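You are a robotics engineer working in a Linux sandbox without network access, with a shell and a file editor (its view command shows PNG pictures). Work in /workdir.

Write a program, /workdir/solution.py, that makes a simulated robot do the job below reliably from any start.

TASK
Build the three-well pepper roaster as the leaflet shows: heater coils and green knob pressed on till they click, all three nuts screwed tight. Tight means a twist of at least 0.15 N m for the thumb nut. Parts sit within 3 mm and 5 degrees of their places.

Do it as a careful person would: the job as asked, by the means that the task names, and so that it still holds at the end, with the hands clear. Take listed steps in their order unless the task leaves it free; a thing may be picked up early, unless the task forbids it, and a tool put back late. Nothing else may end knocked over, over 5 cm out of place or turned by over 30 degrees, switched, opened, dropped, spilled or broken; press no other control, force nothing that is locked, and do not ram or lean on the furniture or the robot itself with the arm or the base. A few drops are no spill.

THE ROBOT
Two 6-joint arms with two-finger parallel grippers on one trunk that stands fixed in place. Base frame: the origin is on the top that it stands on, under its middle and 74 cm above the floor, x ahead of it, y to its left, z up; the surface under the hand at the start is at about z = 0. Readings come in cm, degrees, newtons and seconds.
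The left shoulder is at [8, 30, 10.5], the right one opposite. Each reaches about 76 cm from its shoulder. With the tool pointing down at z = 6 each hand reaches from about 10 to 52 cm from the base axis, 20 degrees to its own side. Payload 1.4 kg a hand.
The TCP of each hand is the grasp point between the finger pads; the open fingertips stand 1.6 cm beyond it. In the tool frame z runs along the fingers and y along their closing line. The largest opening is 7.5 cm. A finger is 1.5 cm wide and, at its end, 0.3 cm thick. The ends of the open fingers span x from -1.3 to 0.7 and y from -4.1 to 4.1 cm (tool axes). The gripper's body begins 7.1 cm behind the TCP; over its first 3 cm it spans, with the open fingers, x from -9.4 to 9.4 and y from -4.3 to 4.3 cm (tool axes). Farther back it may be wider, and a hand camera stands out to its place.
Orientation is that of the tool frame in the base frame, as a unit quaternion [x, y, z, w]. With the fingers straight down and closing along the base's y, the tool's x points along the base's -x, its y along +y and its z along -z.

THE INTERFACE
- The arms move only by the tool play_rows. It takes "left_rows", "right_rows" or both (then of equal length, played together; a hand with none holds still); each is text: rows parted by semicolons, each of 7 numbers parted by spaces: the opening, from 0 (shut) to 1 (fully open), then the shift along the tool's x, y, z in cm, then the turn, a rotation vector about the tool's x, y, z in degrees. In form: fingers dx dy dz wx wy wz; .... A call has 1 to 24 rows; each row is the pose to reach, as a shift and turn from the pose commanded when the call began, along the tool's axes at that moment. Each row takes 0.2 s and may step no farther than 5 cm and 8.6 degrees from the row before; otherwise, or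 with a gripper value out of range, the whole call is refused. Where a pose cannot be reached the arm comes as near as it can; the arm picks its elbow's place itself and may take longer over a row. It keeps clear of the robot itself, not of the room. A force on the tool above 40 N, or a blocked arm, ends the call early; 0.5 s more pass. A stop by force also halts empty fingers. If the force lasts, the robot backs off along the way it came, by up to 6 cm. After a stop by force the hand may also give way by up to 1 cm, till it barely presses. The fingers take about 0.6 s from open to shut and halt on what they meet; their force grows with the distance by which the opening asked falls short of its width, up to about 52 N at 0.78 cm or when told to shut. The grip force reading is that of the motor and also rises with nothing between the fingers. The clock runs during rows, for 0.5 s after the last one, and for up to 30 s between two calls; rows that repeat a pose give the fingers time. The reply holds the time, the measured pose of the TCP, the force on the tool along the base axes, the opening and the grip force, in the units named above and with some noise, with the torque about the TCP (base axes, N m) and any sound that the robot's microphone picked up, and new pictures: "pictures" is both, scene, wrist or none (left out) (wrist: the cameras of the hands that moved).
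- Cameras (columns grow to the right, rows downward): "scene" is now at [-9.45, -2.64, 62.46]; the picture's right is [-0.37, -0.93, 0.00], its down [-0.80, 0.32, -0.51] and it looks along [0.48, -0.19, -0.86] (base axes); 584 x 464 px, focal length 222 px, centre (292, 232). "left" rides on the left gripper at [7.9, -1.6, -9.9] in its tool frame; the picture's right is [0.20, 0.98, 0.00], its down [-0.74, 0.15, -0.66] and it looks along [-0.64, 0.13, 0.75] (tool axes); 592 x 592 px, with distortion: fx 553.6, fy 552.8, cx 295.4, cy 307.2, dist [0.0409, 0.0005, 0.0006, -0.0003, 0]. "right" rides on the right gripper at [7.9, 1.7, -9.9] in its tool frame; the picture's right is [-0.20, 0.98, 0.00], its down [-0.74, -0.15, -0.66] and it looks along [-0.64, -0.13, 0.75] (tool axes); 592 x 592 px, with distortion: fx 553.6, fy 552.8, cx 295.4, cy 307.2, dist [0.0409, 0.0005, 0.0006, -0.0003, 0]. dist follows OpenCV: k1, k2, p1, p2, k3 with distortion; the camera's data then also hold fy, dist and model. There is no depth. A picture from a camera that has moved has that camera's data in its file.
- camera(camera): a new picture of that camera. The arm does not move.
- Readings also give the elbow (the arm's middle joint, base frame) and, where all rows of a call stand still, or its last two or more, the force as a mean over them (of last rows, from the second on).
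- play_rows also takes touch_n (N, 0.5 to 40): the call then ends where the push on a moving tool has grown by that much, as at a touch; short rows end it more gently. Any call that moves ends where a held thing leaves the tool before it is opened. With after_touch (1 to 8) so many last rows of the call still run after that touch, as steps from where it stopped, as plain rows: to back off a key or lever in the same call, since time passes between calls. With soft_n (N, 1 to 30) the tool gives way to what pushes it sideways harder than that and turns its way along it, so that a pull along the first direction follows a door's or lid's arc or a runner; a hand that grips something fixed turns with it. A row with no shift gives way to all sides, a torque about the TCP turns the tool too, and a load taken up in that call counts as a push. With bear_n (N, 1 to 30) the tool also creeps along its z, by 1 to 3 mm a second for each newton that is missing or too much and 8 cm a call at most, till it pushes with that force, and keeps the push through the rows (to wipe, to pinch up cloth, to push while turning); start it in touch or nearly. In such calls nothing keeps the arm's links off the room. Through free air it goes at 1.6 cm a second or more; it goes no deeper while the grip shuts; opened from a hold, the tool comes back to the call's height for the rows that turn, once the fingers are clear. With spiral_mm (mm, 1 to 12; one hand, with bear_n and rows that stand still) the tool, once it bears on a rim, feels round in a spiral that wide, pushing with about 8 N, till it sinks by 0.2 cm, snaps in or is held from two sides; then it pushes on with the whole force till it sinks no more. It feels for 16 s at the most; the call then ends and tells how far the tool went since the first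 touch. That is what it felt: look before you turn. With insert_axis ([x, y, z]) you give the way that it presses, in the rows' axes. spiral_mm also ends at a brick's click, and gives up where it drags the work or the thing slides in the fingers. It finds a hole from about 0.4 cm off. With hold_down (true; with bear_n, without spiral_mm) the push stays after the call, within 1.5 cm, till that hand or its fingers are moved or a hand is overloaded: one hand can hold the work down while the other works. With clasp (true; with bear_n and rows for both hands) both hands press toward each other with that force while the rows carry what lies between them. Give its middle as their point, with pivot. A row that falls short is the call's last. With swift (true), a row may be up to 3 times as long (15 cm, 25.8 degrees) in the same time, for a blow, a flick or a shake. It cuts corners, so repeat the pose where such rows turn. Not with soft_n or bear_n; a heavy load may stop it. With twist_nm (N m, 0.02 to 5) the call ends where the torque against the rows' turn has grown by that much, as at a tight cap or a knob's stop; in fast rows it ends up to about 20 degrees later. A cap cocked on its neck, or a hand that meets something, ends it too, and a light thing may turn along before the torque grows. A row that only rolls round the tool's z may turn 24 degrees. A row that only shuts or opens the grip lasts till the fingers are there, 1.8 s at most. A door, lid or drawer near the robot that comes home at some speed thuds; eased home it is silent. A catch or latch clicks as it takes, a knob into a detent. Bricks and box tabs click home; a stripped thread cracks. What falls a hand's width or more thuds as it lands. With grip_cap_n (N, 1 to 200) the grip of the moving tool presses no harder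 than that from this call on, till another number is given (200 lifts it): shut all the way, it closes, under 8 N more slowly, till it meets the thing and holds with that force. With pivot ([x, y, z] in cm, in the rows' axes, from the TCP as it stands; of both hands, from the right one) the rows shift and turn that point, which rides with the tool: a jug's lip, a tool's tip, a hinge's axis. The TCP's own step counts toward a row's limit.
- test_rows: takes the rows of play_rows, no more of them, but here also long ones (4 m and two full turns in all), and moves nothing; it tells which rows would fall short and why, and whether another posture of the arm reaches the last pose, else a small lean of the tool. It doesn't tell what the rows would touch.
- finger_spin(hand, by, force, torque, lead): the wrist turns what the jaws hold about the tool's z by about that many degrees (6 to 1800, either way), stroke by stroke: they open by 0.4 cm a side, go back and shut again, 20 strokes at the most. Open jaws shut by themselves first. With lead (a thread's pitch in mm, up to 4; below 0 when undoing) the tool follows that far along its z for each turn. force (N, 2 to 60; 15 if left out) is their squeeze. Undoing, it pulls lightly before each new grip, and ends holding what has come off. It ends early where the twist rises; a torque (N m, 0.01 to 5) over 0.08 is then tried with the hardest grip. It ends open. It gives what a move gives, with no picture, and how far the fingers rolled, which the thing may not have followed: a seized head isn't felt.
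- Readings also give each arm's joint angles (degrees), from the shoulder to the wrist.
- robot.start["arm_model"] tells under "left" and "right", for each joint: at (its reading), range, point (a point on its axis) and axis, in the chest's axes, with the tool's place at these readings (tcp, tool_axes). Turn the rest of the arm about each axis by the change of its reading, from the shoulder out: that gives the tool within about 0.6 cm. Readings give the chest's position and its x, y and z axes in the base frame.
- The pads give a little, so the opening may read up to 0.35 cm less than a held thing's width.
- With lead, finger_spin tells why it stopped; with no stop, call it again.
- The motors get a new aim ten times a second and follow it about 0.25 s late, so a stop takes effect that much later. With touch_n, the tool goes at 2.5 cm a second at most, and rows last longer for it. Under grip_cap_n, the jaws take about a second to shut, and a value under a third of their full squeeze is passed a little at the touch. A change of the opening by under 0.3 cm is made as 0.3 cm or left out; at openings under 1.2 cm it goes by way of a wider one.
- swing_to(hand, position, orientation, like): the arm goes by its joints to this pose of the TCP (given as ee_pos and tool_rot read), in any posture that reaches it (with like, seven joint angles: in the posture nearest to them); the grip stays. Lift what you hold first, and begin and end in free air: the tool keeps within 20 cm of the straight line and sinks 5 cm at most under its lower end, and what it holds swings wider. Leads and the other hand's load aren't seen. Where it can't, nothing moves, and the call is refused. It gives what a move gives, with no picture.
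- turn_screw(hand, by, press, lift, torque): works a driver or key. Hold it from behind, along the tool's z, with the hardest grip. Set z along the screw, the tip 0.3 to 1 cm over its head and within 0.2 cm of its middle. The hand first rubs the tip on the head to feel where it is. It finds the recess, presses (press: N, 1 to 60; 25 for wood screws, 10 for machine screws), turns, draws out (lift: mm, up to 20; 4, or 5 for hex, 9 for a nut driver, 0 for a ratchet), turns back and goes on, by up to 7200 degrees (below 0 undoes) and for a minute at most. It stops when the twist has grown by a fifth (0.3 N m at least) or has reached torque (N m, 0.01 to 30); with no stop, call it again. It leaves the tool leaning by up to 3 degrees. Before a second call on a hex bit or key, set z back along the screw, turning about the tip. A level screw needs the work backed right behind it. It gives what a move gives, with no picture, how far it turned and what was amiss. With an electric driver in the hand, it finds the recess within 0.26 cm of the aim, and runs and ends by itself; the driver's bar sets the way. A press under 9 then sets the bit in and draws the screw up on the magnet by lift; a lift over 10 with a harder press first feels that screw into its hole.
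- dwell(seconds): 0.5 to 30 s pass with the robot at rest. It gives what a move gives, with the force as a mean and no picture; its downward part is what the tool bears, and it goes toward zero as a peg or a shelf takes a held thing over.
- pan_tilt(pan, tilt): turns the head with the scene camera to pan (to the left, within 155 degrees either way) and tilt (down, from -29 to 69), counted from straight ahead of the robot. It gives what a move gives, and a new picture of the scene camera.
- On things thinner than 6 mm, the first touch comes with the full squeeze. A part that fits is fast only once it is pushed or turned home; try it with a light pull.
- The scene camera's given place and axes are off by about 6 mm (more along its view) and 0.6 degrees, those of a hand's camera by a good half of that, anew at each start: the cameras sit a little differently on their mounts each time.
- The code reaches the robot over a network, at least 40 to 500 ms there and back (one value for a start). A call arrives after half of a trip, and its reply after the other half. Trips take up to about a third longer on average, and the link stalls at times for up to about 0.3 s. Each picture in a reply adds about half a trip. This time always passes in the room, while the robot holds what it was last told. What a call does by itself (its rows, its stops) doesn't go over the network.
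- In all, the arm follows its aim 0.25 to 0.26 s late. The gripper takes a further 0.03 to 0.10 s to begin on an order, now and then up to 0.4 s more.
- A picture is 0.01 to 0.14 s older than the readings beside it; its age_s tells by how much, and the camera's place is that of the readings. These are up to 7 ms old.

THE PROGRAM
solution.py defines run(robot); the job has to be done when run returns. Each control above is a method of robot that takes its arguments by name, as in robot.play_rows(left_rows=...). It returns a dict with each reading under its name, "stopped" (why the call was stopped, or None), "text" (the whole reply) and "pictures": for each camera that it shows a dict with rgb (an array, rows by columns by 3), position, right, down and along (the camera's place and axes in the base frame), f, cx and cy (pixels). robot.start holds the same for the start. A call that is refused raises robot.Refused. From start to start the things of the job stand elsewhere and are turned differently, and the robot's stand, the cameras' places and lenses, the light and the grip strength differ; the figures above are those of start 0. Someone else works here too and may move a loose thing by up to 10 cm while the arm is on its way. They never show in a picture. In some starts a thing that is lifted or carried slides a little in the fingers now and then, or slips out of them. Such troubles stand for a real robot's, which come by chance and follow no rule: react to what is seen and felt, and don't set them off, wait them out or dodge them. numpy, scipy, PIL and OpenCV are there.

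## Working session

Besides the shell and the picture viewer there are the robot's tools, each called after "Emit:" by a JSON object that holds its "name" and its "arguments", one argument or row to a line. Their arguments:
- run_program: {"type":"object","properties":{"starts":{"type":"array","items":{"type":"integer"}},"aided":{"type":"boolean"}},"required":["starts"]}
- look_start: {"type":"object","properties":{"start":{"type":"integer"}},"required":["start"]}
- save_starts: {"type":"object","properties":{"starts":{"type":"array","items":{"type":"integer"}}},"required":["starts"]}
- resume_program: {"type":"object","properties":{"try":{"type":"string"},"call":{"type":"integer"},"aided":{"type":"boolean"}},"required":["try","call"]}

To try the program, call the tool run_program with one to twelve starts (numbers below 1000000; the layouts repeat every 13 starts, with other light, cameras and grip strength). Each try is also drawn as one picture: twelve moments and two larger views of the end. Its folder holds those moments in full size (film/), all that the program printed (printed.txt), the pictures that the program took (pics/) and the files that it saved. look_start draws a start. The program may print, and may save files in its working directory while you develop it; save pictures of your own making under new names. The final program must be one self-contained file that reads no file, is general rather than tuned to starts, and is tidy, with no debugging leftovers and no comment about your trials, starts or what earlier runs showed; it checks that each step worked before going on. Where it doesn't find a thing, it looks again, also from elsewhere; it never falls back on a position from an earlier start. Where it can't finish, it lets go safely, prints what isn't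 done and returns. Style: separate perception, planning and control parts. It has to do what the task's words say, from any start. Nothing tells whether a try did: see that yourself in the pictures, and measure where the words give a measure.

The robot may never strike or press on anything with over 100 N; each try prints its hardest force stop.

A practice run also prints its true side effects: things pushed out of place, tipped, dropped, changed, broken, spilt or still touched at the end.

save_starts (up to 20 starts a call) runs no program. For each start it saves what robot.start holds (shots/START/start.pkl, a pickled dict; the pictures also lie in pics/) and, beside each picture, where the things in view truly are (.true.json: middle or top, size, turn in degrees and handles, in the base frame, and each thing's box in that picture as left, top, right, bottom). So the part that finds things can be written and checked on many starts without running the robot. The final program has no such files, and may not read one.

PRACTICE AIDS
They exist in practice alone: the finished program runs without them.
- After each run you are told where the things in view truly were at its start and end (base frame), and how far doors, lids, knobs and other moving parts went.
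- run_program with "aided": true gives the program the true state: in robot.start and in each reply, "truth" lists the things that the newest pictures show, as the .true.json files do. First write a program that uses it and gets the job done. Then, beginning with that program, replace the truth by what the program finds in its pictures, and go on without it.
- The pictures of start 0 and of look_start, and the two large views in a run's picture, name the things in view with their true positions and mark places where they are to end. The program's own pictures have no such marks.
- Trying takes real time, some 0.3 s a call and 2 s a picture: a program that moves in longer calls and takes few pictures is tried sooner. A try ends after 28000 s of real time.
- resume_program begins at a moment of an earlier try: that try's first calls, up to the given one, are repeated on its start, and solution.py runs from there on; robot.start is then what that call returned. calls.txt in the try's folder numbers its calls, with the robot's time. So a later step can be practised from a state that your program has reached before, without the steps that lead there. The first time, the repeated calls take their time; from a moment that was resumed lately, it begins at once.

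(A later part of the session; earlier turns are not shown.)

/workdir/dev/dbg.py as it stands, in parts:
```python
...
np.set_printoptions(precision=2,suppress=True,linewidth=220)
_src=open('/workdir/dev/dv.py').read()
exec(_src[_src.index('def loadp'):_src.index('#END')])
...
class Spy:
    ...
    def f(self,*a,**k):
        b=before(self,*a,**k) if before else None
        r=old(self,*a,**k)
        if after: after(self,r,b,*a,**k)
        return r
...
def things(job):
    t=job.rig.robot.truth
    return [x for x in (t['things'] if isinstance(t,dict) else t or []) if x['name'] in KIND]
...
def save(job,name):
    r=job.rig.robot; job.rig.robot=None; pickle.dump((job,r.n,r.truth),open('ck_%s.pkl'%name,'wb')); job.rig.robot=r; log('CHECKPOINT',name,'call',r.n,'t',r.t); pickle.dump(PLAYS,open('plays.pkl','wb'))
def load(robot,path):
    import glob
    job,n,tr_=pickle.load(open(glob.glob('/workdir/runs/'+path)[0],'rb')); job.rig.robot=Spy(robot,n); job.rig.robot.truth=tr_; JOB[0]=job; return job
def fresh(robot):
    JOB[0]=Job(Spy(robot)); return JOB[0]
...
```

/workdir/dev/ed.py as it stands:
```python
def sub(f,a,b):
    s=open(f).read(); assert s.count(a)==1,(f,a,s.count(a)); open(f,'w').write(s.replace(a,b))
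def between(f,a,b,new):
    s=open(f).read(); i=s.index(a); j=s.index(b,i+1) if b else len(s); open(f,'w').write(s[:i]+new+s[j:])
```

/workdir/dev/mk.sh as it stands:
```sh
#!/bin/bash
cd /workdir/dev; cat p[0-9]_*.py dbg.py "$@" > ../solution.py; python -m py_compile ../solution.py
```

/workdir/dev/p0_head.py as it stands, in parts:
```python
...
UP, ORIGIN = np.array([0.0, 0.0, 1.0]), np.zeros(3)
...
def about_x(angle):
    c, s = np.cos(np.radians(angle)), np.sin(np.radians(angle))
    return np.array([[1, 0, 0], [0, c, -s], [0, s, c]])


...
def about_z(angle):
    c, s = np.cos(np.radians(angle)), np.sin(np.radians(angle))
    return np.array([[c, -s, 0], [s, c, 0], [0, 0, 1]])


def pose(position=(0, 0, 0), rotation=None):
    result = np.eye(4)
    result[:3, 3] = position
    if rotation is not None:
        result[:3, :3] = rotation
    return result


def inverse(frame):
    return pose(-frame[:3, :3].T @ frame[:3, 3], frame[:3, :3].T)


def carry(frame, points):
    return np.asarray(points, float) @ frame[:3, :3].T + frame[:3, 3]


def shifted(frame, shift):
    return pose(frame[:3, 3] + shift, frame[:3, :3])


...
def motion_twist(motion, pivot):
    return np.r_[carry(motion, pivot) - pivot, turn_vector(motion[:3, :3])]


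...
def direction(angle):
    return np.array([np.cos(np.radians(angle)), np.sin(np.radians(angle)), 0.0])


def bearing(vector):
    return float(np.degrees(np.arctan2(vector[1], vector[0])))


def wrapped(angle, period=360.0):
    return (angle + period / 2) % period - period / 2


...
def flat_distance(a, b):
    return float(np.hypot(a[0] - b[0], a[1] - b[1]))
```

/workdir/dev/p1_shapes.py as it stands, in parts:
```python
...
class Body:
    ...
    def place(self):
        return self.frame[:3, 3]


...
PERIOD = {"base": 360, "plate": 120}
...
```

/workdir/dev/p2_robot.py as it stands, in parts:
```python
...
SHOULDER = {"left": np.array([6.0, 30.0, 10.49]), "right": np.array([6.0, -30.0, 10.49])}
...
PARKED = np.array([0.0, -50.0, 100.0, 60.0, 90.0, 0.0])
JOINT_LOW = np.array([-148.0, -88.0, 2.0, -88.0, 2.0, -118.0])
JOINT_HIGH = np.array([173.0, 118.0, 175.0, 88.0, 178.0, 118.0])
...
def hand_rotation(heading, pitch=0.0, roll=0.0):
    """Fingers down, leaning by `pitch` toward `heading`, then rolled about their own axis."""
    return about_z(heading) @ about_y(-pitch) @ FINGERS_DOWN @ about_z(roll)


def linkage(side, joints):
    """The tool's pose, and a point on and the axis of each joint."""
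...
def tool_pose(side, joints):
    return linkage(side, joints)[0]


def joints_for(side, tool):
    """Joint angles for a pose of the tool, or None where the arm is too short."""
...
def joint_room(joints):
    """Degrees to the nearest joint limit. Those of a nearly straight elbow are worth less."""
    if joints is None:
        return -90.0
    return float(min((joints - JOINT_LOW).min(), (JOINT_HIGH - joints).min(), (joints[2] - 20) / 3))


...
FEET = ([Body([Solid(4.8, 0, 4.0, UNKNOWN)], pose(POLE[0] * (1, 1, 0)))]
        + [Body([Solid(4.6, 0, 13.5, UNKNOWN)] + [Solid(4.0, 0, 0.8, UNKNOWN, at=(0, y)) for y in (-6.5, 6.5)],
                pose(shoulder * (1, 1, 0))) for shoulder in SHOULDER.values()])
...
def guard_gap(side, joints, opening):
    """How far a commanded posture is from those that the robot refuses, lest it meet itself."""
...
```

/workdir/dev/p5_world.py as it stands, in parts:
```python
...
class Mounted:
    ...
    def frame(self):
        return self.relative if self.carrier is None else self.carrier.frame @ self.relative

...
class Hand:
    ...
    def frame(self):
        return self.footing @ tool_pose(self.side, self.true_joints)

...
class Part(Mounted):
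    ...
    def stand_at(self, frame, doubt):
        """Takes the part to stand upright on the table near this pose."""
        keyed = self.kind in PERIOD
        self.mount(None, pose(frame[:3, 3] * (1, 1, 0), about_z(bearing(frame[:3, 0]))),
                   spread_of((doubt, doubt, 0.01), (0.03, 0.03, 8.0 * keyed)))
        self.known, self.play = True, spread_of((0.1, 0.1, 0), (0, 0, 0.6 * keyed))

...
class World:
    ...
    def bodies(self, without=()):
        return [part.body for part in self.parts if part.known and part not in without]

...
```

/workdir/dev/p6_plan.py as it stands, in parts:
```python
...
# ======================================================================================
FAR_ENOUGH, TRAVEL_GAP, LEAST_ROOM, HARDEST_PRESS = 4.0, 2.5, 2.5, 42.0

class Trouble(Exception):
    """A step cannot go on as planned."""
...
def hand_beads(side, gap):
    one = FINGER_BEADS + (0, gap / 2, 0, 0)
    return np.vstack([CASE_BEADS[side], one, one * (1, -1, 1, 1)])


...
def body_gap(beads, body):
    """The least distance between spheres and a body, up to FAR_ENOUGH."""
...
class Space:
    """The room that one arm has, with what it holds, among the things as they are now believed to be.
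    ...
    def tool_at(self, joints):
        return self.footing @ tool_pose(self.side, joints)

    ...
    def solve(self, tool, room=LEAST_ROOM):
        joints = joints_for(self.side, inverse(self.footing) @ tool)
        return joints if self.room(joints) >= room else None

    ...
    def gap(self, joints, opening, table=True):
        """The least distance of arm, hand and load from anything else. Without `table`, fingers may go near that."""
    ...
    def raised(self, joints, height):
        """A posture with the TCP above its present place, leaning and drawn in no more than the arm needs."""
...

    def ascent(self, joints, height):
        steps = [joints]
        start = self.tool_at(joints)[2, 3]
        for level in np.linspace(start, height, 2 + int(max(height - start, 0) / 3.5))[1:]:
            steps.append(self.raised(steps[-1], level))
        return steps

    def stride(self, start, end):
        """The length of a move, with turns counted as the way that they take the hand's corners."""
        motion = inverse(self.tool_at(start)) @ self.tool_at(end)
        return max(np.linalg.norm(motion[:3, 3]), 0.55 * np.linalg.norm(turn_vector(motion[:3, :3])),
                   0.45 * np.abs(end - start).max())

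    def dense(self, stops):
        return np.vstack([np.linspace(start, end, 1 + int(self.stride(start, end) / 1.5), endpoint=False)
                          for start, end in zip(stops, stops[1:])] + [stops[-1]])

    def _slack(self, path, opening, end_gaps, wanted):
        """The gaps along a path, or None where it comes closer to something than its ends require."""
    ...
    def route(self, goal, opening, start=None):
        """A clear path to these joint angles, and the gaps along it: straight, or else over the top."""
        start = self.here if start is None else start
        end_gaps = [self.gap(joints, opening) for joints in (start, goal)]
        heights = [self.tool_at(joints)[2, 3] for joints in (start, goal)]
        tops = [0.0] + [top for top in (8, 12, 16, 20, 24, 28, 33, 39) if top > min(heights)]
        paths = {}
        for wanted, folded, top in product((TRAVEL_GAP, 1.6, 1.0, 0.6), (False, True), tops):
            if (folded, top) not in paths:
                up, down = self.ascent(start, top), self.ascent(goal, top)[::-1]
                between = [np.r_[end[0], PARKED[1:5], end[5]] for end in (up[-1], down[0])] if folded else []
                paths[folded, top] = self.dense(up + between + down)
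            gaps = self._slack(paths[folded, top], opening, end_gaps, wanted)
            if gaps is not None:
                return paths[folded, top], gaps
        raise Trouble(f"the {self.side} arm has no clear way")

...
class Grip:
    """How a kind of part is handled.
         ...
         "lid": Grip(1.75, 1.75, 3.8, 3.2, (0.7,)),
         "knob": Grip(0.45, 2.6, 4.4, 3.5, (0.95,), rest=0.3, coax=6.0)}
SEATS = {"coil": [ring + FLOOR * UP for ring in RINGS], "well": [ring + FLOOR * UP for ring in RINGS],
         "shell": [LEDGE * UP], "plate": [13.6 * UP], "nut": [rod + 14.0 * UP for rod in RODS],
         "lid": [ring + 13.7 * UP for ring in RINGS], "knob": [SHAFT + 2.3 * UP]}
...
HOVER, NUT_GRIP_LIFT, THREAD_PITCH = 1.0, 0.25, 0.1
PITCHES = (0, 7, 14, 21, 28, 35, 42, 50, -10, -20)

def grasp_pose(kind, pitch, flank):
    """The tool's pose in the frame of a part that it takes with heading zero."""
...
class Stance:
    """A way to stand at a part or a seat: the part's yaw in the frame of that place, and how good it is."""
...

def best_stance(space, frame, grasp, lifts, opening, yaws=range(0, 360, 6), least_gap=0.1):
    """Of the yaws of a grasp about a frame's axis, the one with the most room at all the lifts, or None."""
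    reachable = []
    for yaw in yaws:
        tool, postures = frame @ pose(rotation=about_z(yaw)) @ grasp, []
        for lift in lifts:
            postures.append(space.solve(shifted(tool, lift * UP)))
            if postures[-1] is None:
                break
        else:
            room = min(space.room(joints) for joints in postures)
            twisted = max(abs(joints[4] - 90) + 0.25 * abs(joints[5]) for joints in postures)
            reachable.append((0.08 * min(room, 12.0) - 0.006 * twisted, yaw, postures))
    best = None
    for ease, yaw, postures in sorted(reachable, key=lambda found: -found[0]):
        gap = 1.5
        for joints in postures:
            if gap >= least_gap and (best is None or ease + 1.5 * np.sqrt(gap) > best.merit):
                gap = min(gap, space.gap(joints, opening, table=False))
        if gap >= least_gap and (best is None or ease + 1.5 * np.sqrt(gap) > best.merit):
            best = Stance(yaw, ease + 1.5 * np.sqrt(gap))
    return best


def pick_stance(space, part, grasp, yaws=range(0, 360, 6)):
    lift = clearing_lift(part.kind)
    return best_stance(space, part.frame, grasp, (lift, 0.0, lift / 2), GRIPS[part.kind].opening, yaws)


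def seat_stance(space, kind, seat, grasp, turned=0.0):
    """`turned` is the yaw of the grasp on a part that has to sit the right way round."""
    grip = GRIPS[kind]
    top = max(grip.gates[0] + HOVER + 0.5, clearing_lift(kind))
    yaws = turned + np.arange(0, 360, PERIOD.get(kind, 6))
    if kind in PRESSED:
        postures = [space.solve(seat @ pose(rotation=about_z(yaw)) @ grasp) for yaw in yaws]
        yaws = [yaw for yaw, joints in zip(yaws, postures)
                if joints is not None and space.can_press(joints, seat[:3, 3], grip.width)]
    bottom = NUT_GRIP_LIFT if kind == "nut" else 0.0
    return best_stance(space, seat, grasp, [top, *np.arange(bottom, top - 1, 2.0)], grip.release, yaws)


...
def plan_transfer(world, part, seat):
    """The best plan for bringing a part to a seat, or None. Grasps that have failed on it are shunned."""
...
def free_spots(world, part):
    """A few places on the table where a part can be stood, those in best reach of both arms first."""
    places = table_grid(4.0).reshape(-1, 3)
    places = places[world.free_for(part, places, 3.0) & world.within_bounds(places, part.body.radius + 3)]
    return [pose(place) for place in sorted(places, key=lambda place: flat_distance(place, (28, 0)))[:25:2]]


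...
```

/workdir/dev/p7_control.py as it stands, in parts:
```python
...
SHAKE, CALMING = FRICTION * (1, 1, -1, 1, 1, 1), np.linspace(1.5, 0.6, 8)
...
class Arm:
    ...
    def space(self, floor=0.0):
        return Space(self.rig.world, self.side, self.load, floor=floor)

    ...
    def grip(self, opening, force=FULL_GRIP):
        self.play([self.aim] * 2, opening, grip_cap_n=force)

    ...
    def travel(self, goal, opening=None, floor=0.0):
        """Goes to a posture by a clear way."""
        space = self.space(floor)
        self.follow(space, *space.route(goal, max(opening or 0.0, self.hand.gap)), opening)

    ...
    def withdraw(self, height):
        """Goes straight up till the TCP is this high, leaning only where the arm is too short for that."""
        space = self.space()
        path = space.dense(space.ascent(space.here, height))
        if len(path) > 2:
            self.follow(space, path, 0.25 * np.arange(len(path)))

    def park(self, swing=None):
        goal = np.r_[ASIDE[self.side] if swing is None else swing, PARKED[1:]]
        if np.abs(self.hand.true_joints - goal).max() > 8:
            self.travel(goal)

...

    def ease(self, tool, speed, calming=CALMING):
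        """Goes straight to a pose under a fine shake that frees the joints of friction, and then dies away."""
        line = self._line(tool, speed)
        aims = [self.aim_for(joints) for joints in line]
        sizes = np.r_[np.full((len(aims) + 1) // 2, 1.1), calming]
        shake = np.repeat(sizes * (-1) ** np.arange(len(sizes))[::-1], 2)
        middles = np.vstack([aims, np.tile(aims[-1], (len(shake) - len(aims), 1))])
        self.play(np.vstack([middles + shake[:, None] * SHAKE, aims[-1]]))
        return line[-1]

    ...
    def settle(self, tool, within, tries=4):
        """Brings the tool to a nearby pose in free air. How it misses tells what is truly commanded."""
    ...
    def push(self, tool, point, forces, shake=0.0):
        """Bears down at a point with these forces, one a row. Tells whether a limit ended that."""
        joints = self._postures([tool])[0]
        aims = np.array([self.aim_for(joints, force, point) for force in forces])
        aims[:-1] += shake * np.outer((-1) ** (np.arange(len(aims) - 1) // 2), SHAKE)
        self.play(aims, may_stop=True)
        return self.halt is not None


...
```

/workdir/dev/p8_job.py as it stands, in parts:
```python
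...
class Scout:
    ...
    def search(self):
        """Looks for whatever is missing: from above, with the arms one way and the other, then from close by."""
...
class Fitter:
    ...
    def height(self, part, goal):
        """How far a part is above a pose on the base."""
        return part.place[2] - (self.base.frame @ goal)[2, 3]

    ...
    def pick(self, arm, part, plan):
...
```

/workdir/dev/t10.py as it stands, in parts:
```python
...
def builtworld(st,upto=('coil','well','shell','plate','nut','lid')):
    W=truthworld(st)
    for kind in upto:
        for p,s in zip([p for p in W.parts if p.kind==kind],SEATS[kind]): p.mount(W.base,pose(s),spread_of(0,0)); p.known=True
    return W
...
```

```bash
cd /workdir/dev; cat > /tmp/e1.py <<'EOF'
import sys; sys.path.insert(0,'/workdir/dev')
from ed import *
sub('p6_plan.py','PITCHES = (0, 7, 14, 21, 28, 35, 42, 50, -10, -20)','PITCHES = (0, 7, 14, 21, 28, 35, 42, 50, -10, -20, -28, -36)')
sub('p6_plan.py','"knob": Grip(0.45, 2.6, 4.4, 3.5,','"knob": Grip(0.45, 2.6, 4.4, 3.2,')
between('p6_plan.py','    def ascent(self','    def stride','''    def ascent(self, joints, height, slant=0.0):
        """Postures on the way up to a height. With `slant`, the hand first backs off so far along its fingers."""
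        steps, tool = [joints], self.tool_at(joints)
        if slant and tool[2, 3] < height:
            backing = (self.solve(tool @ pose(-share * slant * UP), 0.0) for share in (0.25, 0.5, 0.75, 1.0))
            steps += takewhile(lambda found: found is not None, backing)
        start = self.tool_at(steps[-1])[2, 3]
        for level in np.linspace(start, height, 2 + int(max(height - start, 0) / 3.5))[1:]:
            steps.append(self.raised(steps[-1], level))
        return steps

    def escape(self, height, opening):
        """The way up to a height: upright, unless backing off along the fingers keeps clearer of things."""
        paths = [self.dense(self.ascent(self.here, height, slant)) for slant in (0.0, SLANT)]
        crowding = [sum(np.exp(-2 * self.gap(joints, opening)) for joints in path) for path in paths]
        return paths[int(crowding[1] < 0.7 * crowding[0] - 0.3)]

''')
sub('p6_plan.py','FAR_ENOUGH, TRAVEL_GAP, LEAST_ROOM, HARDEST_PRESS = 4.0, 2.5, 2.5, 42.0','FAR_ENOUGH, TRAVEL_GAP, SLANT, LEAST_ROOM, HARDEST_PRESS = 4.0, 2.5, 8.0, 2.5, 42.0')
between('p6_plan.py','        for wanted, folded, top in product(','        raise Trouble(f"the {self.side} arm has no clear way")','''        slants = list(product(*[(0.0, SLANT) if gap < 1.5 else (0.0,) for gap in end_gaps]))
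        for wanted, folded, top, slant in product((TRAVEL_GAP, 1.6, 1.0, 0.6), (False, True), tops, slants):
            if (folded, top, slant) not in paths:
                up, down = self.ascent(start, top, slant[0]), self.ascent(goal, top, slant[1])[::-1]
                between = [np.r_[end[0], PARKED[1:5], end[5]] for end in (up[-1], down[0])] if folded else []
                paths[folded, top, slant] = self.dense(up + between + down)
            gaps = self._slack(paths[folded, top, slant], opening, end_gaps, wanted)
            if gaps is not None:
                return paths[folded, top, slant], gaps
''')
between('p6_plan.py','    best = None\n    for ease, yaw, postures','def pick_stance','''    best = None
    for ease, yaw, postures in sorted(reachable, key=lambda found: -found[0]):
        gaps = []
        for joints in postures:
            gaps.append(min(space.gap(joints, opening, table=False), 1.5))
            merit = ease + comfort(min(gaps)) + 0.5 * comfort(gaps[0])
            if gaps[-1] < least_gap or (best is not None and merit <= best.merit):
                break
        else:
            best = Stance(yaw, merit)
    return best


''')
sub('p6_plan.py','''def best_stance(''','''def comfort(gap):
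    return np.sqrt(gap) if gap > 0.1 else 3.2 * gap


def best_stance(''')
sub('p6_plan.py','''Of the yaws of a grasp about a frame's axis, the one with the most room at all the lifts, or None."""''','''Of the yaws of a grasp about a frame's axis, the one with the most room at the lifts (highest first), or None."""''')
sub('p6_plan.py','yaws = turned + np.arange(0, 360, PERIOD.get(kind, 6))','yaws = turned + np.arange(0, 360, PERIOD.get(kind, 2 if kind == "knob" else 6))')
sub('p6_plan.py','''[top, *np.arange(bottom, top - 1, 2.0)], grip.release, yaws)''','''[top, *np.arange(bottom, top - 1, 2.0)], grip.release, yaws,
                       -0.4 if kind == "knob" else 0.1)''')
sub('p7_control.py','''        path = space.dense(space.ascent(space.here, height))
''','''        path = space.escape(height, self.hand.gap)
''')
sub('p7_control.py','''"""Goes straight up till the TCP is this high, leaning only where the arm is too short for that."""''','''"""Goes up till the TCP is this high, leaning only where the arm is too short for that."""''')
sub('p7_control.py','''    def ease(self, tool''','''    def _shake(self, aim):
        """The joints' shares of a shake. Close to the robot's own body, it goes along that and not toward it."""
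        def room(shake):
            return min(guard_gap(self.side, aim + size * shake, self.opening) for size in (-CALMING[0], CALMING[0]))
        if room(SHAKE) > 0.6:
            return SHAKE
        return max((SHAKE * (1, 1, 1, *signs) * (first, 1, 1, 1, 1, 1) for first, *signs in product((1, -1), repeat=4)), key=room)

    def ease(self, tool''')
sub('p7_control.py','middles + shake[:, None] * SHAKE,','middles + shake[:, None] * self._shake(aims[-1]),')
sub('p7_control.py','// 2), SHAKE)','// 2), self._shake(aims[0]))')
EOF
python /tmp/e1.py; (python t4.py 0 1 2 4 6 7 > /tmp/a.txt &  python t4.py 8 9 10 11 12 > /tmp/b.txt; wait); cat /tmp/a.txt /tmp/b.txt | sed 's/ ## coil.*## shell/ shell/'
```

```text
0 base [ 30.5 -25. ]:  shell | r p35 2.8/2.0 y12 ## plate | r p21 2.0/1.9 y12 ## nut | r p14 2.2/2.1 y24 ## lid | r p21 2.7/2.7 y12 | r p28 2.3/2.7 y24 | r p21 2.8/2.7 y0 ## knob | r p-36 2.4/1.7 y112 14s
1 base [ 30.5 -15. ]:  shell | r p35 2.8/2.2 y12 ## plate | r p21 2.5/2.1 y60 ## nut | r p21 2.3/2.2 y36 | NONE [ 13.9 -28.8] | r p14 2.7/2.1 y18 ## lid | r p21 2.8/2.7 y30 | r p21 2.8/2.7 y42 | r p21 2.8/2.7 y24 ## knob | r p-28 2.5/1.8 y118 19s
2 base [ 28.5  -24.67]:  shell | r p35 2.8/1.9 y12 ## plate | r p21 2.8/1.9 y18 ## nut ## lid | r p21 2.8/2.7 y12 | r p21 2.8/2.7 y24 | r p21 2.8/2.7 y6 ## knob | r p-36 2.4/1.3 y106 11s
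4 base [32.1   5.57]:  shell | l p42 2.4/2.0 y-48 ## plate | r p28 2.3/2.2 y60 ## nut | l p21 2.8/2.2 y-36 | l p14 2.8/2.1 y-54 | l p21 2.7/2.2 y-48 ## lid | NONE [ 6.5 12.6] | l p21 2.6/2.7 y-42 | l p14 2.4/2.2 y-54 ## knob | l p-20 2.6/1.9 y-132 17s
6 base [ 30.5 -15. ]:  shell | r p35 2.8/2.2 y12 ## plate | r p21 2.5/2.1 y60 ## nut | r p14 2.1/1.9 y36 | r p21 2.7/2.2 y42 ## lid | r p14 2.5/2.4 y30 | r p21 2.8/2.7 y42 | r p21 2.8/2.7 y24 ## knob | r p-28 2.6/1.8 y118 17s
7 base [ 30.5 -25. ]:  shell | r p35 2.8/2.0 y12 ## plate | r p21 2.5/1.9 y12 ## nut | r p14 2.7/2.1 y24 ## lid | r p21 2.8/2.7 y12 | r p21 2.8/2.7 y24 | r p21 2.8/2.7 y0 ## knob | r p-36 2.5/1.7 y112 12s
8 base [34.7   5.46]:  shell | l p35 2.8/2.2 y-54 ## plate | r p28 2.6/2.1 y60 ## nut | l p21 2.8/2.2 y-30 | r p21 2.8/2.2 y60 | l p28 2.5/2.2 y-42 ## lid | r p35 2.8/2.7 y48 | l p-28 2.2/2.3 y84 | l p21 2.6/2.7 y-48 ## knob | l p-20 2.7/1.9 y-150 21s
9 base [ 29.2 -24.7]:  shell | r p35 2.8/1.9 y12 ## plate | r p21 2.6/1.9 y12 ## nut | r p14 2.7/2.1 y24 ## lid | r p-28 2.5/2.2 y-114 | r p21 2.8/2.7 y24 | r p21 2.8/2.7 y6 ## knob | r p-36 2.3/1.3 y106 13s
10 base [ 30.6 -14. ]:  shell | r p35 2.8/2.2 y54 ## plate | r p21 2.5/2.1 y60 ## nut | r p21 2.7/2.2 y36 | r p-36 1.5/1.8 y-180 | r p14 2.7/2.1 y18 ## lid | r p21 2.7/2.7 y30 | r p21 2.8/2.7 y42 | r p35 2.5/2.7 y30 ## knob | r p-28 2.6/1.8 y118 18s
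11 base [32.4   5.84]:  shell | l p35 2.7/2.2 y-54 ## plate | r p28 2.5/2.2 y60 ## nut | l p21 2.8/2.2 y-30 | r p35 2.4/2.2 y60 | r p21 2.7/2.2 y42 ## lid | l p21 2.5/2.7 y-36 | l p21 2.6/2.7 y-42 | l p21 2.7/2.7 y-48 ## knob | l p-20 2.6/1.9 y-132 17s
12 base [ 30.5 -25. ]:  shell | r p35 2.8/2.0 y12 ## plate | r p21 2.5/1.9 y12 ## nut ## lid | r p14 2.4/2.5 y12 | r p21 2.8/2.7 y24 | r p21 2.6/2.7 y0 ## knob | r p-36 2.4/1.7 y112 12s
```

```bash
cd /workdir/dev; cat > t14.py <<'EOF'
from t10 import *
for st,kind,xy in ((1,'nut',(13.9,-28.8)),(7,'nut',(13.2,-31.6)),(4,'lid',(6.5,12.6)),(10,'nut',(16.3,-28.9))):
    W=builtworld(st,('coil','well','shell','plate')+(('nut',) if kind=='lid' else ()))
    ps=[p for p in W.parts if p.kind==kind]; c=[p for p in ps if p.known and flat_distance(p.place,xy)<1]
    p=c[0] if c else [p for p in ps if not p.known][0]; p.stand_at(pose((*xy,0)),0.1); print(st,kind,xy,[q.place[:2] for q in W.parts if q.known and q is not p and flat_distance(q.place,xy)<14])
    for side in SHOULDER:
        sp=Space(W,side,None,[p],alone=True); o=''
        for pitch in PITCHES:
            s=pick_stance(sp,p,grasp_pose(kind,pitch,0))
            if s: o+=' p%d y%d %.1f'%(pitch,s.yaw,s.merit)
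        print('  ',side,o)
    for seat in SEATS[kind]:
        pl=plan_transfer(W,p,W.base.frame@pose(seat)); print('  ',pl and (pl.side,pl.pitch,pl.pick.yaw,round(pl.pick.merit,1),round(pl.seat.merit,1)),end='')
    pl=next(filter(None,(plan_transfer(W,p,spot) for spot in free_spots(W,p)[:4])),None); print(' relay',pl and (pl.side,pl.pitch,pl.pick.yaw,pl.pick.merit,pl.seat.merit))
EOF
python t14.py
```

```text
1 nut (13.9, -28.8) [array([ 12.8, -16.1]), array([ 22.3, -33.5])]
   left 
   right 
   None   None   None relay None
7 nut (13.2, -31.6) [array([ 18. , -37.4]), array([ 13.7, -21.5])]
   left 
   right 
   None   None   None relay None
4 lid (6.5, 12.6) [array([14.7, 14.5])]
   left 
   right 
   None   None   None relay None
10 nut (16.3, -28.9) [array([ 24.7, -32.3]), array([ 22.9, -27.8])]
   left 
   right  p-36 y294 1.5
   ('right', -36, 294, np.float64(1.5), np.float64(1.9))   ('right', -36, 294, np.float64(1.5), np.float64(1.8))   ('right', -36, 294, np.float64(1.5), np.float64(1.9)) relay ('right', -36, 294, np.float64(1.500861489630276), np.float64(2.2890942169925745))
```

```bash
cd /workdir/dev; cat > t15.py <<'EOF'
from t10 import *
for st,kind,xy in ((1,'nut',(13.9,-28.8)),(7,'nut',(13.2,-31.6)),(4,'lid',(6.5,12.6))):
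    W=builtworld(st,('coil','well','shell','plate')+(('nut',) if kind=='lid' else ()))
    ps=[p for p in W.parts if p.kind==kind]; c=[p for p in ps if p.known and flat_distance(p.place,xy)<1]
    p=c[0] if c else [p for p in ps if not p.known][0]; p.stand_at(pose((*xy,0)),0.1); print(st,kind,xy)
    for side in SHOULDER:
        sp=Space(W,side,None,[p],alone=True)
        for pitch in (-36,-28,-20,-10,0,14,28):
            g=grasp_pose(kind,pitch,0); o=[]
            for yaw in range(-180,180,6):
                T=p.frame@pose(rotation=about_z(yaw))@g; js=[joints_for(side,shifted(T,l*UP)) for l in (0,2)]
                if any(j is None for j in js): continue
                hb=hand_beads(side,4); hb=np.c_[carry(T,hb[:,:3]),hb[:,3]]
                gb=min(body_gap(hb,b) for b in W.bodies([p])); gf=min(body_gap(hb,b) for b in FEET); r=min(map(joint_room,js)); gg=min(guard_gap(side,j,4) for j in js); j=js[0]
                k=np.argmin(np.minimum(j-JOINT_LOW,JOINT_HIGH-j))
                o.append((min(gb,gg-.5,(r-2)/4,gf),'%d:ob%.1f ft%.1f r%.0f(J%d) g%.1f all%.1f|'%(yaw,gb,gf,r,k+1,gg,sp.gap(j,4,False))))
            o=[x for x in sorted(o,reverse=True)[:3] if x[0]>-1.5]
            if o: print('  ',side,pitch,' '.join(x[1] for x in o))
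EOF
python t15.py
```

```text
1 nut (13.9, -28.8)
   left -36 42:ob-0.7 ft1.6 r2(J6) g1.4 all-3.2|
   right -36 6:ob-0.5 ft1.2 r14(J4) g-0.9 all-2.8| 12:ob-0.7 ft1.2 r14(J4) g-0.9 all-2.9|
7 nut (13.2, -31.6)
4 lid (6.5, 12.6)
   left -36 0:ob0.3 ft4.0 r20(J4) g0.2 all-3.5| -6:ob0.4 ft4.0 r18(J4) g0.0 all-3.4| 6:ob0.4 ft4.0 r22(J4) g0.0 all-3.1|
   left -28 0:ob1.6 ft4.0 r22(J4) g0.2 all-3.4| -6:ob1.6 ft4.0 r21(J4) g0.0 all-3.2| 6:ob1.6 ft4.0 r24(J4) g0.0 all-3.5|
   left -20 0:ob2.7 ft4.0 r24(J4) g0.2 all-0.6| 6:ob2.7 ft4.0 r25(J4) g0.0 all-1.0| -6:ob2.6 ft4.0 r23(J4) g0.0 all-1.0|
   left -10 0:ob3.8 ft4.0 r25(J4) g0.2 all-0.6| 6:ob3.9 ft4.0 r26(J4) g0.0 all-1.0| -6:ob3.7 ft4.0 r25(J4) g0.0 all-1.0|
   left 0 -180:ob4.0 ft4.0 r26(J4) g0.2 all-1.6| 0:ob4.0 ft4.0 r26(J4) g0.2 all-0.5| 174:ob4.0 ft4.0 r25(J4) g0.2 all-1.3|
   left 14 -180:ob4.0 ft4.0 r23(J6) g0.5 all-0.0| -174:ob4.0 ft4.0 r24(J4) g0.3 all-0.4| 174:ob3.6 ft4.0 r20(J6) g0.3 all-0.4|
   left 28 -180:ob3.0 ft4.0 r10(J6) g0.5 all-0.1| -174:ob4.0 ft4.0 r16(J6) g0.3 all-0.5| 174:ob2.1 ft4.0 r4(J6) g0.3 all-0.5|
   right -36 0:ob0.3 ft4.0 r9(J4) g0.2 all-0.6| -6:ob0.4 ft4.0 r16(J4) g0.0 all-1.0| 6:ob0.4 ft4.0 r2(J4) g0.0 all-1.0|
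   right -28 0:ob1.6 ft4.0 r12(J4) g0.2 all-0.6| 6:ob1.6 ft4.0 r6(J4) g0.0 all-1.0| -6:ob1.6 ft4.0 r18(J4) g0.0 all-1.0|
   right -20 0:ob2.7 ft4.0 r14(J4) g0.2 all-0.6| -6:ob2.6 ft4.0 r18(J4) g0.0 all-1.0| 6:ob2.7 ft4.0 r10(J4) g0.0 all-1.0|
   right -10 0:ob3.8 ft4.0 r16(J4) g0.2 all-0.6| 6:ob3.9 ft4.0 r14(J4) g0.0 all-1.0| -6:ob3.7 ft4.0 r18(J4) g0.0 all-1.0|
   right 0 0:ob4.0 ft4.0 r17(J4) g0.2 all-0.5| -180:ob4.0 ft4.0 r17(J4) g0.2 all-0.5| 174:ob4.0 ft4.0 r16(J4) g0.2 all-0.6|
   right 14 -180:ob3.2 ft4.0 r16(J4) g0.5 all-0.0| 174:ob3.3 ft4.0 r18(J4) g0.3 all-0.4| -174:ob3.3 ft4.0 r14(J4) g0.3 all-0.4|
   right 28 -180:ob1.6 ft4.0 r12(J4) g0.5 all-0.1| 174:ob1.7 ft4.0 r17(J4) g0.3 all-0.5| -174:ob1.8 ft4.0 r8(J4) g0.3 all-0.5|
```

```bash
cd /workdir/dev; cat > x7.py <<'EOF'
def run(robot):
    job=fresh(robot); robot=job.rig.robot.r
    for a in job.arms.values(): a.withdraw(30.0)
    job.arms['left'].park(); arm=job.arms['right']
    arm.travel(joints_for('right',pose((28,-22,20),hand_rotation(20,35))))
    arm.settle(arm.hand.frame,0.03)
    rng=np.random.default_rng(0); out=[]; here=inverse(tool_pose('right',arm.aim)); t0=time.time()
    while len(out)<900 and time.time()-t0<500:
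        fam=len(out)%3
        if fam<2:
            az=rng.uniform(-70,45); pitch=rng.choice([-10,-20,-28,-36,-36,-42]); head=az+rng.uniform(-75,75); roll=rng.choice([0,0,0,rng.uniform(-30,30)])
            z=rng.choice([0,0,rng.uniform(0,5)]); P=[SHOULDER['right']*(1,1,0)+r*direction(az)+z*UP for r in np.linspace(15,4.2,19)]
        else:
            y=rng.uniform(-24,14); pitch=rng.choice([0,0,14,28,-10,-20,-28]); head=rng.uniform(-60,190); roll=0
            z=rng.choice([0,1.4,rng.uniform(0,6)]); P=[np.array([x,y,z]) for x in np.linspace(17,0.8,19)]
        line=[pose(p,about_z(head)@about_x(roll))@grasp_pose('nut',pitch,0) for p in P]; js=[joints_for('right',T) for T in line]
        n=len(list(takewhile(lambda j:joint_room(j)>1,js)))
        if n<8 or np.abs(np.diff(js[:n],axis=0)).max()>25 or guard_gap('right',js[0],4)<0.3: continue
        gap=rng.choice([2.5,4,4,7.5]); mid=[tool_pose('right',j) for j in np.linspace(arm.aim,js[0],4)[1:]]
        rows=';'.join(' '.join('%.3f'%v for v in (gap/7.5,*motion_twist(here@T,ORIGIN))) for T in mid+line[1:n])
        try: t=robot.test_rows(right_rows=rows)['text']
        except robot.Refused as e: t='refused %s'%e
        out.append(((fam,pitch,head,roll),gap,np.array(js[:n]),t))
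    pickle.dump(out,open('lim.pkl','wb')); print(len(out),time.time()-t0)
EOF
./mk.sh x7.py
```

```text
(no output)
```

Emit:
{"name": "run_program", "arguments": {
  "starts": [7],
  "aided": true
}}

```text
start 7: the program ran to its end; ended at 124 s after 908 calls; force stops 0; side effects: none; picture: runs/027_start7/film.png
truly, at the start (base frame, cm): roaster base middle [28.4, -25.0, 7.8], turned -90.0 degrees; clay well middle [40.2, -8.4, 5.6], turned -107.0 degrees; clay well middle [37.9, 2.2, 5.6], turned -95.0 degrees; clay well middle [39.5, 12.6, 5.6], turned -117.0 degrees; roaster shell middle [39.0, -50.4, 5.6], turned -97.0 degrees; roaster top plate middle [21.3, -61.7, 1.4], turned -86.0 degrees; well lid middle [16.2, -8.8, 1.6], turned -114.0 degrees; well lid middle [17.9, 2.2, 1.6], turned -101.0 degrees; well lid middle [9.8, 13.2, 1.6], turned -90.0 degrees; heater coil middle [28.3, -8.4, 3.7], turned -88.0 degrees; heater coil middle [28.6, 1.2, 3.7], turned -82.0 degrees; heater coil middle [29.8, 16.6, 3.7], turned -103.0 degrees; thumb nut middle [18.0, -37.4, 0.7], turned -89.0 degrees; green knob middle [13.7, -21.5, 0.9], turned -108.0 degrees; leaflet middle [60.5, -16.0, 13.3], turned -101.0 degrees
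truly, at the end (base frame, cm): roaster base middle [28.4, -25.0, 7.8], turned -90.0 degrees; clay well middle [40.2, -8.4, 5.6], turned -107.0 degrees; clay well middle [37.9, 2.2, 5.6], turned -95.0 degrees; clay well middle [39.5, 12.6, 5.6], turned -117.0 degrees; roaster shell middle [39.0, -50.4, 5.6], turned -97.0 degrees; roaster top plate middle [21.3, -61.7, 1.4], turned -86.0 degrees; well lid middle [16.2, -8.8, 1.6], turned -114.0 degrees; well lid middle [17.9, 2.2, 1.6], turned -101.0 degrees; well lid middle [9.8, 13.2, 1.6], turned -90.0 degrees; heater coil middle [28.3, -8.4, 3.7], turned -88.0 degrees; heater coil middle [28.6, 1.2, 3.7], turned -82.0 degrees; heater coil middle [29.8, 16.6, 3.7], turned -103.0 degrees; thumb nut middle [18.0, -37.4, 0.7], turned -89.0 degrees; thumb nut middle [15.1, -47.9, 0.7], turned -81.0 degrees; green knob middle [13.7, -21.5, 0.9], turned -108.0 degrees; leaflet middle [60.5, -16.0, 13.3], turned -101.0 degrees
900 379.0887858867645
```

```bash
cd /workdir/dev; cat > t16.py <<'EOF'
from dv import *
import re,collections
why=collections.Counter(); PAIRS=[]; FREE=[]
for run in ('025_start2','026_start2','027_start7'):
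  for info,gap,js,t in pickle.load(open(f'/workdir/runs/{run}/lim.pkl','rb')):
    m=re.search(r'\(row (\d+): ([^;]*); short by ([\d.]+) cm and ([\d.]+)',t)
    if not m:
        why[t[:30]]+=1
        if 'every' in t: FREE.append((run,info,gap,js[-1]))
        continue
    k=int(m[1])-3; why[(run,m[2][:30],int(np.clip(k,-1,1)))]+=1
    if k>0 and 'body' in m[2]: PAIRS.append((run,info,gap,js[k-1],js[k],float(m[3]),float(m[4])))
if __name__=='__main__':
    print(why); P=[p for p in PAIRS if p[0]=='027_start7']
    print(np.percentile([p[5] for p in P],[0,10,50,90,100]),np.percentile([p[6] for p in P],[0,10,50,90,100]))
    for fam in (0,2):
        G=np.array([(guard_gap('right',p[3],p[2]),guard_gap('right',p[4],p[2])) for p in P if (p[1][0]==2)==(fam==2)]); print(fam,len(G),np.percentile(G,[0,2,10,50,90,98,100],axis=0).T)
    o=[]
    for run,(fam,pitch,head,roll),gap,a,b,s,d in P:
        T=tool_pose('right',a); tip=(T@inverse(grasp_pose('nut',pitch,0)))[:3,3]; r=tip-SHOULDER['right']
        if fam<2 and roll==0 and abs(tip[2])<0.01 and -35<bearing(r)<20: o.append((pitch,round(wrapped(head-bearing(r))),round(np.hypot(*r[:2]),1),round(guard_gap('right',a,gap),1)))
    for pitch in (-42,-36,-28,-20,-10): print(pitch,' '.join('%d:%.1f(%.1f)'%x[1:] for x in sorted(o) if x[0]==pitch))
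EOF
python t16.py
```

```text
Counter({('027_start7', "the arm would meet the robot's", 1): 840, ('025_start2', "the arm would meet the robot's", 1): 366, ('026_start2', "the arm would meet the robot's", 1): 171, 'every row is in reach': 97, ('026_start2', 'joint 4 at its end (1 is at th', -1): 62, ('025_start2', "the arm would meet the robot's", 0): 24, ('027_start7', 'the arm would meet the other a', 1): 16, ('025_start2', "the arm would meet the robot's", -1): 2, ('025_start2', 'the arm would meet the other a', 0): 1, ('027_start7', "the arm would meet the robot's", 0): 1})
[0.3 0.4 0.6 0.9 1.2] [0. 0. 0. 0. 0.]
0 598 [[-4.15 -3.67 -2.22 -0.49  0.46  1.44  2.3 ]
 [-4.66 -4.07 -2.64 -0.92 -0.01  0.93  1.75]]
2 242 [[-3.51 -2.09 -1.29  0.01  0.89  1.39  1.85]
 [-2.94 -2.55 -1.64 -0.61  0.36  0.88  1.5 ]]
-42 -68:10.2(-0.3) -64:10.2(-0.2) -58:9.6(-0.2) -58:10.2(-0.2) -50:7.8(-1.5) -47:5.4(-3.2) -45:9.0(-0.5) -36:6.6(-2.1) -31:6.0(-2.4) -30:6.0(-2.4) -28:6.0(-2.4) -19:7.2(-1.3) -3:7.2(-0.8) -1:7.2(-0.7) 1:7.2(-0.7) 23:8.4(-0.6) 27:8.4(-0.6) 31:8.4(-0.7) 31:8.4(-0.7) 37:8.4(-0.9) 39:8.4(-0.9) 41:8.4(-0.9) 49:9.0(-0.6) 54:9.0(-0.6) 59:9.6(-0.2) 66:10.2(-0.2) 68:9.6(-0.2) 70:10.2(0.0)
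-36 -69:7.8(-1.6) -64:9.6(-0.3) -63:12.0(0.1) -61:9.0(-0.8) -55:7.8(-1.9) -55:9.0(-0.9) -52:6.6(-2.9) -51:8.4(-1.4) -50:8.4(-1.4) -47:8.4(-1.4) -42:9.6(-0.5) -41:6.6(-2.8) -39:7.8(-1.9) -38:6.0(-3.3) -38:9.0(-1.0) -33:9.0(-0.9) -32:6.0(-3.2) -30:6.6(-2.7) -24:7.2(-2.1) -22:7.2(-2.1) -15:7.8(-1.5) -15:7.8(-1.5) -13:7.8(-1.4) -12:7.8(-1.4) -5:8.4(-0.7) -5:8.4(-0.7) 9:9.0(-0.5) 9:9.0(-0.4) 10:9.0(-0.5) 12:9.0(-0.5) 12:9.0(-0.5) 13:9.0(-0.6) 13:9.0(-0.6) 16:9.0(-0.6) 35:9.6(-0.5) 36:9.6(-0.5) 40:9.6(-0.5) 40:9.6(-0.5) 45:9.6(-0.5) 50:10.2(-0.0) 51:10.2(0.0) 53:10.2(0.0) 53:10.2(0.0) 55:10.2(0.1) 60:10.2(0.1) 67:9.6(-0.2)
-28 -68:8.4(-1.0) -60:11.4(-0.2) -57:10.2(-0.1) -55:9.0(-1.1) -53:6.6(-3.1) -51:6.6(-3.2) -47:9.6(-1.0) -44:6.0(-4.0) -34:9.6(-1.3) -33:9.0(-1.8) -32:7.2(-3.2) -29:8.4(-2.3) -23:7.8(-2.7) -20:8.4(-2.2) -16:8.4(-2.1) -12:9.0(-1.6) -2:10.2(-0.3) 6:10.2(-0.5) 37:10.8(-0.3) 37:10.8(-0.3) 46:10.8(-0.1) 64:10.2(0.3) 65:10.2(0.3) 70:9.6(0.1) 70:9.6(0.1)
-20 -69:10.2(0.1) -63:10.8(-0.1) -56:9.6(-0.6) -50:9.6(-1.1) -29:7.8(-3.7) -29:7.8(-3.7) -22:9.0(-2.9) -17:9.6(-2.4) -10:10.8(-1.3) -9:10.8(-1.3) -3:11.4(-0.6) 5:12.6(0.3) 23:12.6(0.0) 24:12.6(0.0) 25:12.6(0.0) 31:12.6(0.2) 37:12.6(0.4) 37:12.6(0.4) 45:12.0(0.4) 47:12.0(0.6) 49:11.4(0.2) 72:10.8(0.4)
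-10 -45:8.4(-2.1) -43:9.6(-1.8) -41:7.8(-2.9) -40:7.8(-3.0) -23:9.6(-3.7) -21:10.2(-3.4) -15:11.4(-2.6) -13:12.0(-2.1) -4:13.8(-0.3) 1:14.4(0.3) 3:14.4(0.2) 8:14.4(0.0) 32:14.4(0.7) 32:14.4(0.7) 39:13.2(0.4) 49:11.4(0.1) 62:10.8(0.1) 71:12.0(0.5)
```

```bash
cd /workdir/dev; cat > t17.py <<'EOF'
from t16 import *
from scipy.optimize import least_squares
J=np.array([p[3] for p in PAIRS]+[p[4] for p in PAIRS]+[f[3] for f in FREE]); n=len(PAIRS); hit=np.r_[np.zeros(n),np.ones(n),np.zeros(len(FREE))]>0
gaps=np.array([p[2] for p in PAIRS]*2+[f[2] for f in FREE])
L=[linkage('right',j) for j in J]; T=np.array([l[0] for l in L]); P=np.array([l[1] for l in L]); AX=np.array([l[2] for l in L])
def seg(p,a,b):
    d=b-a; t=np.clip(((p-a)*d).sum(-1)/(d*d).sum(-1),0,1); e=p-a-t[...,None]*d; return np.sqrt((e*e).sum(-1))
G=dict(rail_x0=-7.2,rail_x1=-0.4,rail_y=4.8,rail_z=-5.9,rail_z1=-5.9,rail_r=2.5,mot_x=-4.4,mot_z=-11,mot_r=4.5,cam_x=8.5,cam_y=3,cam_z=-11.8,cam_r=2.2,br_x=4,br_y=2,br_z=-12,br_r=2,
 tip_x=0,tip_z=1,tip_y=0,tip_r=1.0,fin_x=-2,fin_z=-2,fin_y=0.3,fin_r=1.2,j5_out=6.5,j5_r=5,foot_h=8.5,up_r=4,up_0=0,px=3.3,pz=2.5,p2x=-22,pole_r=2,plate_y=6.8,plate_z=3.7,plate_r=4,plate_x=6,bar_x=4,bar_z=3,bar_r=1,ball_x=0,ball_z=3,ball_r=3)
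names=list(G); x0=np.array(list(G.values()),float); A=np.array
def model(x):
    p=dict(zip(names,x)); S=[(p['rail_x0']+f*(p['rail_x1']-p['rail_x0']),s*p['rail_y'],p['rail_z']+f*(p['rail_z1']-p['rail_z']),p['rail_r']) for f in np.linspace(0,1,4) for s in(-1,1)]
    S+=[(p['mot_x'],0,p['mot_z'],p['mot_r']),(p['cam_x'],p['cam_y'],p['cam_z'],p['cam_r']),(p['br_x'],p['br_y'],p['br_z'],p['br_r'])]
    F=A([(p[k+'_x'],s*p[k+'_y'],p[k+'_z'],p[k+'_r']) for k in('tip','fin') for s in(-1,1)]); S=np.tile(np.vstack([S,F]),(len(J),1,1)); S[:,-4:,1]+=gaps[:,None]/2*A([-1,1,-1,1])
    C=np.einsum('nij,nkj->nki',T[:,:3,:3],S[...,:3])+T[:,None,:3,3]
    C=np.concatenate([C,(P[:,4]-p['j5_out']*AX[:,4])[:,None]],1); R=np.c_[S[...,3],np.full(len(C),p['j5_r'])]
    d=[seg(C,A([6,-30,0.]),A([6,-30,p['foot_h']]))-4.0,seg(C,P[:,1:2]+p['up_0']/26.4*(P[:,2:3]-P[:,1:2]),P[:,2:3])-p['up_r'],seg(C,A([p['px'],0,p['pz']]),A([p['p2x'],0,60.]))-p['pole_r'],
       seg(C,A([p['plate_x'],-30-p['plate_y'],p['plate_z']]),A([p['plate_x'],-30+p['plate_y'],p['plate_z']]))-p['plate_r'],seg(C,A([p['bar_x'],-30,p['bar_z']]),A([p['bar_x'],30,p['bar_z']]))-p['bar_r'],
       np.linalg.norm(C-A([p['ball_x'],0,p['ball_z']]),axis=-1)-p['ball_r']]
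    return (A(d)-R).transpose(1,0,2)
def res(x):
    g=model(x).reshape(len(J),-1).min(1); return np.r_[np.where(hit,np.maximum(g+0.1,0),np.minimum(g-0.1,0)),0.05*(x-x0)]
if __name__=='__main__':
    rng=np.random.default_rng(int(sys.argv[1])); best=None
    for tr in range(5):
        r=least_squares(res,(x0 if best is None else best.x)+rng.normal(0,0.7 if tr else 0.1,len(x0)),loss='soft_l1',f_scale=0.5,max_nfev=30)
        if best is None or r.cost<best.cost: best=r
    x=best.x; print(round(best.cost,1),' '.join('%s=%.1f'%a for a in zip(names,x))); M=model(x); g=M.reshape(len(J),-1).min(1); np.save('/tmp/guard%s.npy'%sys.argv[1],x)
    print(np.percentile(g[hit],[50,90,98,99.5,100]),np.percentile(g[:n],[0,0.5,2,10,50])); print(collections.Counter(map(lambda a:tuple(map(int,np.unravel_index(a,M.shape[1:]))),M.reshape(len(J),-1).argmin(1)[hit])).most_common(30))
EOF
(python t17.py 1 > /tmp/a.txt & python t17.py 2 > /tmp/b.txt; wait); cat /tmp/a.txt /tmp/b.txt
```

```text
52.6 rail_x0=-7.9 rail_x1=-0.3 rail_y=4.8 rail_z=-6.7 rail_z1=-4.6 rail_r=0.5 mot_x=-7.6 mot_z=-7.1 mot_r=0.5 cam_x=8.2 cam_y=2.0 cam_z=-12.3 cam_r=0.6 br_x=5.4 br_y=-4.2 br_z=3.8 br_r=-3.7 tip_x=0.0 tip_z=0.6 tip_y=1.0 tip_r=-0.1 fin_x=-0.3 fin_z=-1.8 fin_y=-0.3 fin_r=0.1 j5_out=7.8 j5_r=1.3 foot_h=8.5 up_r=5.3 up_0=-0.9 px=3.0 pz=3.6 p2x=-22.7 pole_r=3.4 plate_y=7.7 plate_z=4.5 plate_r=4.5 plate_x=6.3 bar_x=4.0 bar_z=4.5 bar_r=0.7 ball_x=-0.0 ball_z=5.1 ball_r=5.4
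[-0.29  0.29  0.62  0.92  1.75] [-1.62 -1.09 -0.61 -0.24  0.25]
[((1, 9), 399), ((1, 6), 98), ((3, 6), 95), ((3, 7), 83), ((3, 11), 81), ((1, 7), 65), ((2, 1), 61), ((2, 9), 40), ((3, 5), 38), ((3, 3), 35), ((3, 1), 33), ((5, 7), 27), ((3, 12), 25), ((2, 12), 22), ((5, 1), 21), ((1, 5), 21), ((2, 7), 17), ((3, 10), 15), ((2, 3), 14), ((2, 6), 12), ((2, 8), 12), ((2, 11), 10), ((2, 5), 9), ((1, 3), 9), ((4, 14), 9), ((1, 4), 8), ((2, 0), 8), ((5, 5), 8), ((2, 15), 8), ((1, 2), 7)]
52.5 rail_x0=-7.7 rail_x1=-0.4 rail_y=4.6 rail_z=-6.9 rail_z1=-4.6 rail_r=0.6 mot_x=-8.0 mot_z=-9.9 mot_r=0.6 cam_x=7.7 cam_y=4.4 cam_z=-6.8 cam_r=-3.2 br_x=8.3 br_y=2.0 br_z=-12.3 br_r=0.4 tip_x=1.2 tip_z=1.1 tip_y=1.8 tip_r=-1.5 fin_x=-2.7 fin_z=-3.2 fin_y=-0.2 fin_r=0.9 j5_out=7.7 j5_r=1.1 foot_h=8.5 up_r=5.6 up_0=-0.7 px=2.5 pz=4.1 p2x=-23.5 pole_r=3.9 plate_y=7.6 plate_z=4.6 plate_r=4.8 plate_x=6.2 bar_x=5.8 bar_z=6.9 bar_r=-0.1 ball_x=0.0 ball_z=3.0 ball_r=3.0
[-0.29  0.28  0.66  1.04  1.7 ] [-1.46 -0.91 -0.57 -0.25  0.25]
[((1, 10), 396), ((3, 6), 107), ((1, 6), 101), ((3, 7), 90), ((3, 11), 76), ((2, 1), 75), ((1, 7), 65), ((2, 10), 47), ((2, 7), 38), ((3, 5), 35), ((3, 3), 34), ((3, 1), 33), ((3, 12), 24), ((1, 5), 20), ((2, 6), 20), ((2, 3), 18), ((4, 14), 17), ((2, 12), 16), ((2, 5), 12), ((2, 8), 12), ((1, 9), 11), ((2, 0), 9), ((4, 5), 9), ((1, 3), 9), ((2, 15), 8), ((1, 4), 7), ((1, 2), 7), ((2, 14), 7), ((4, 6), 7), ((1, 12), 6)]
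```

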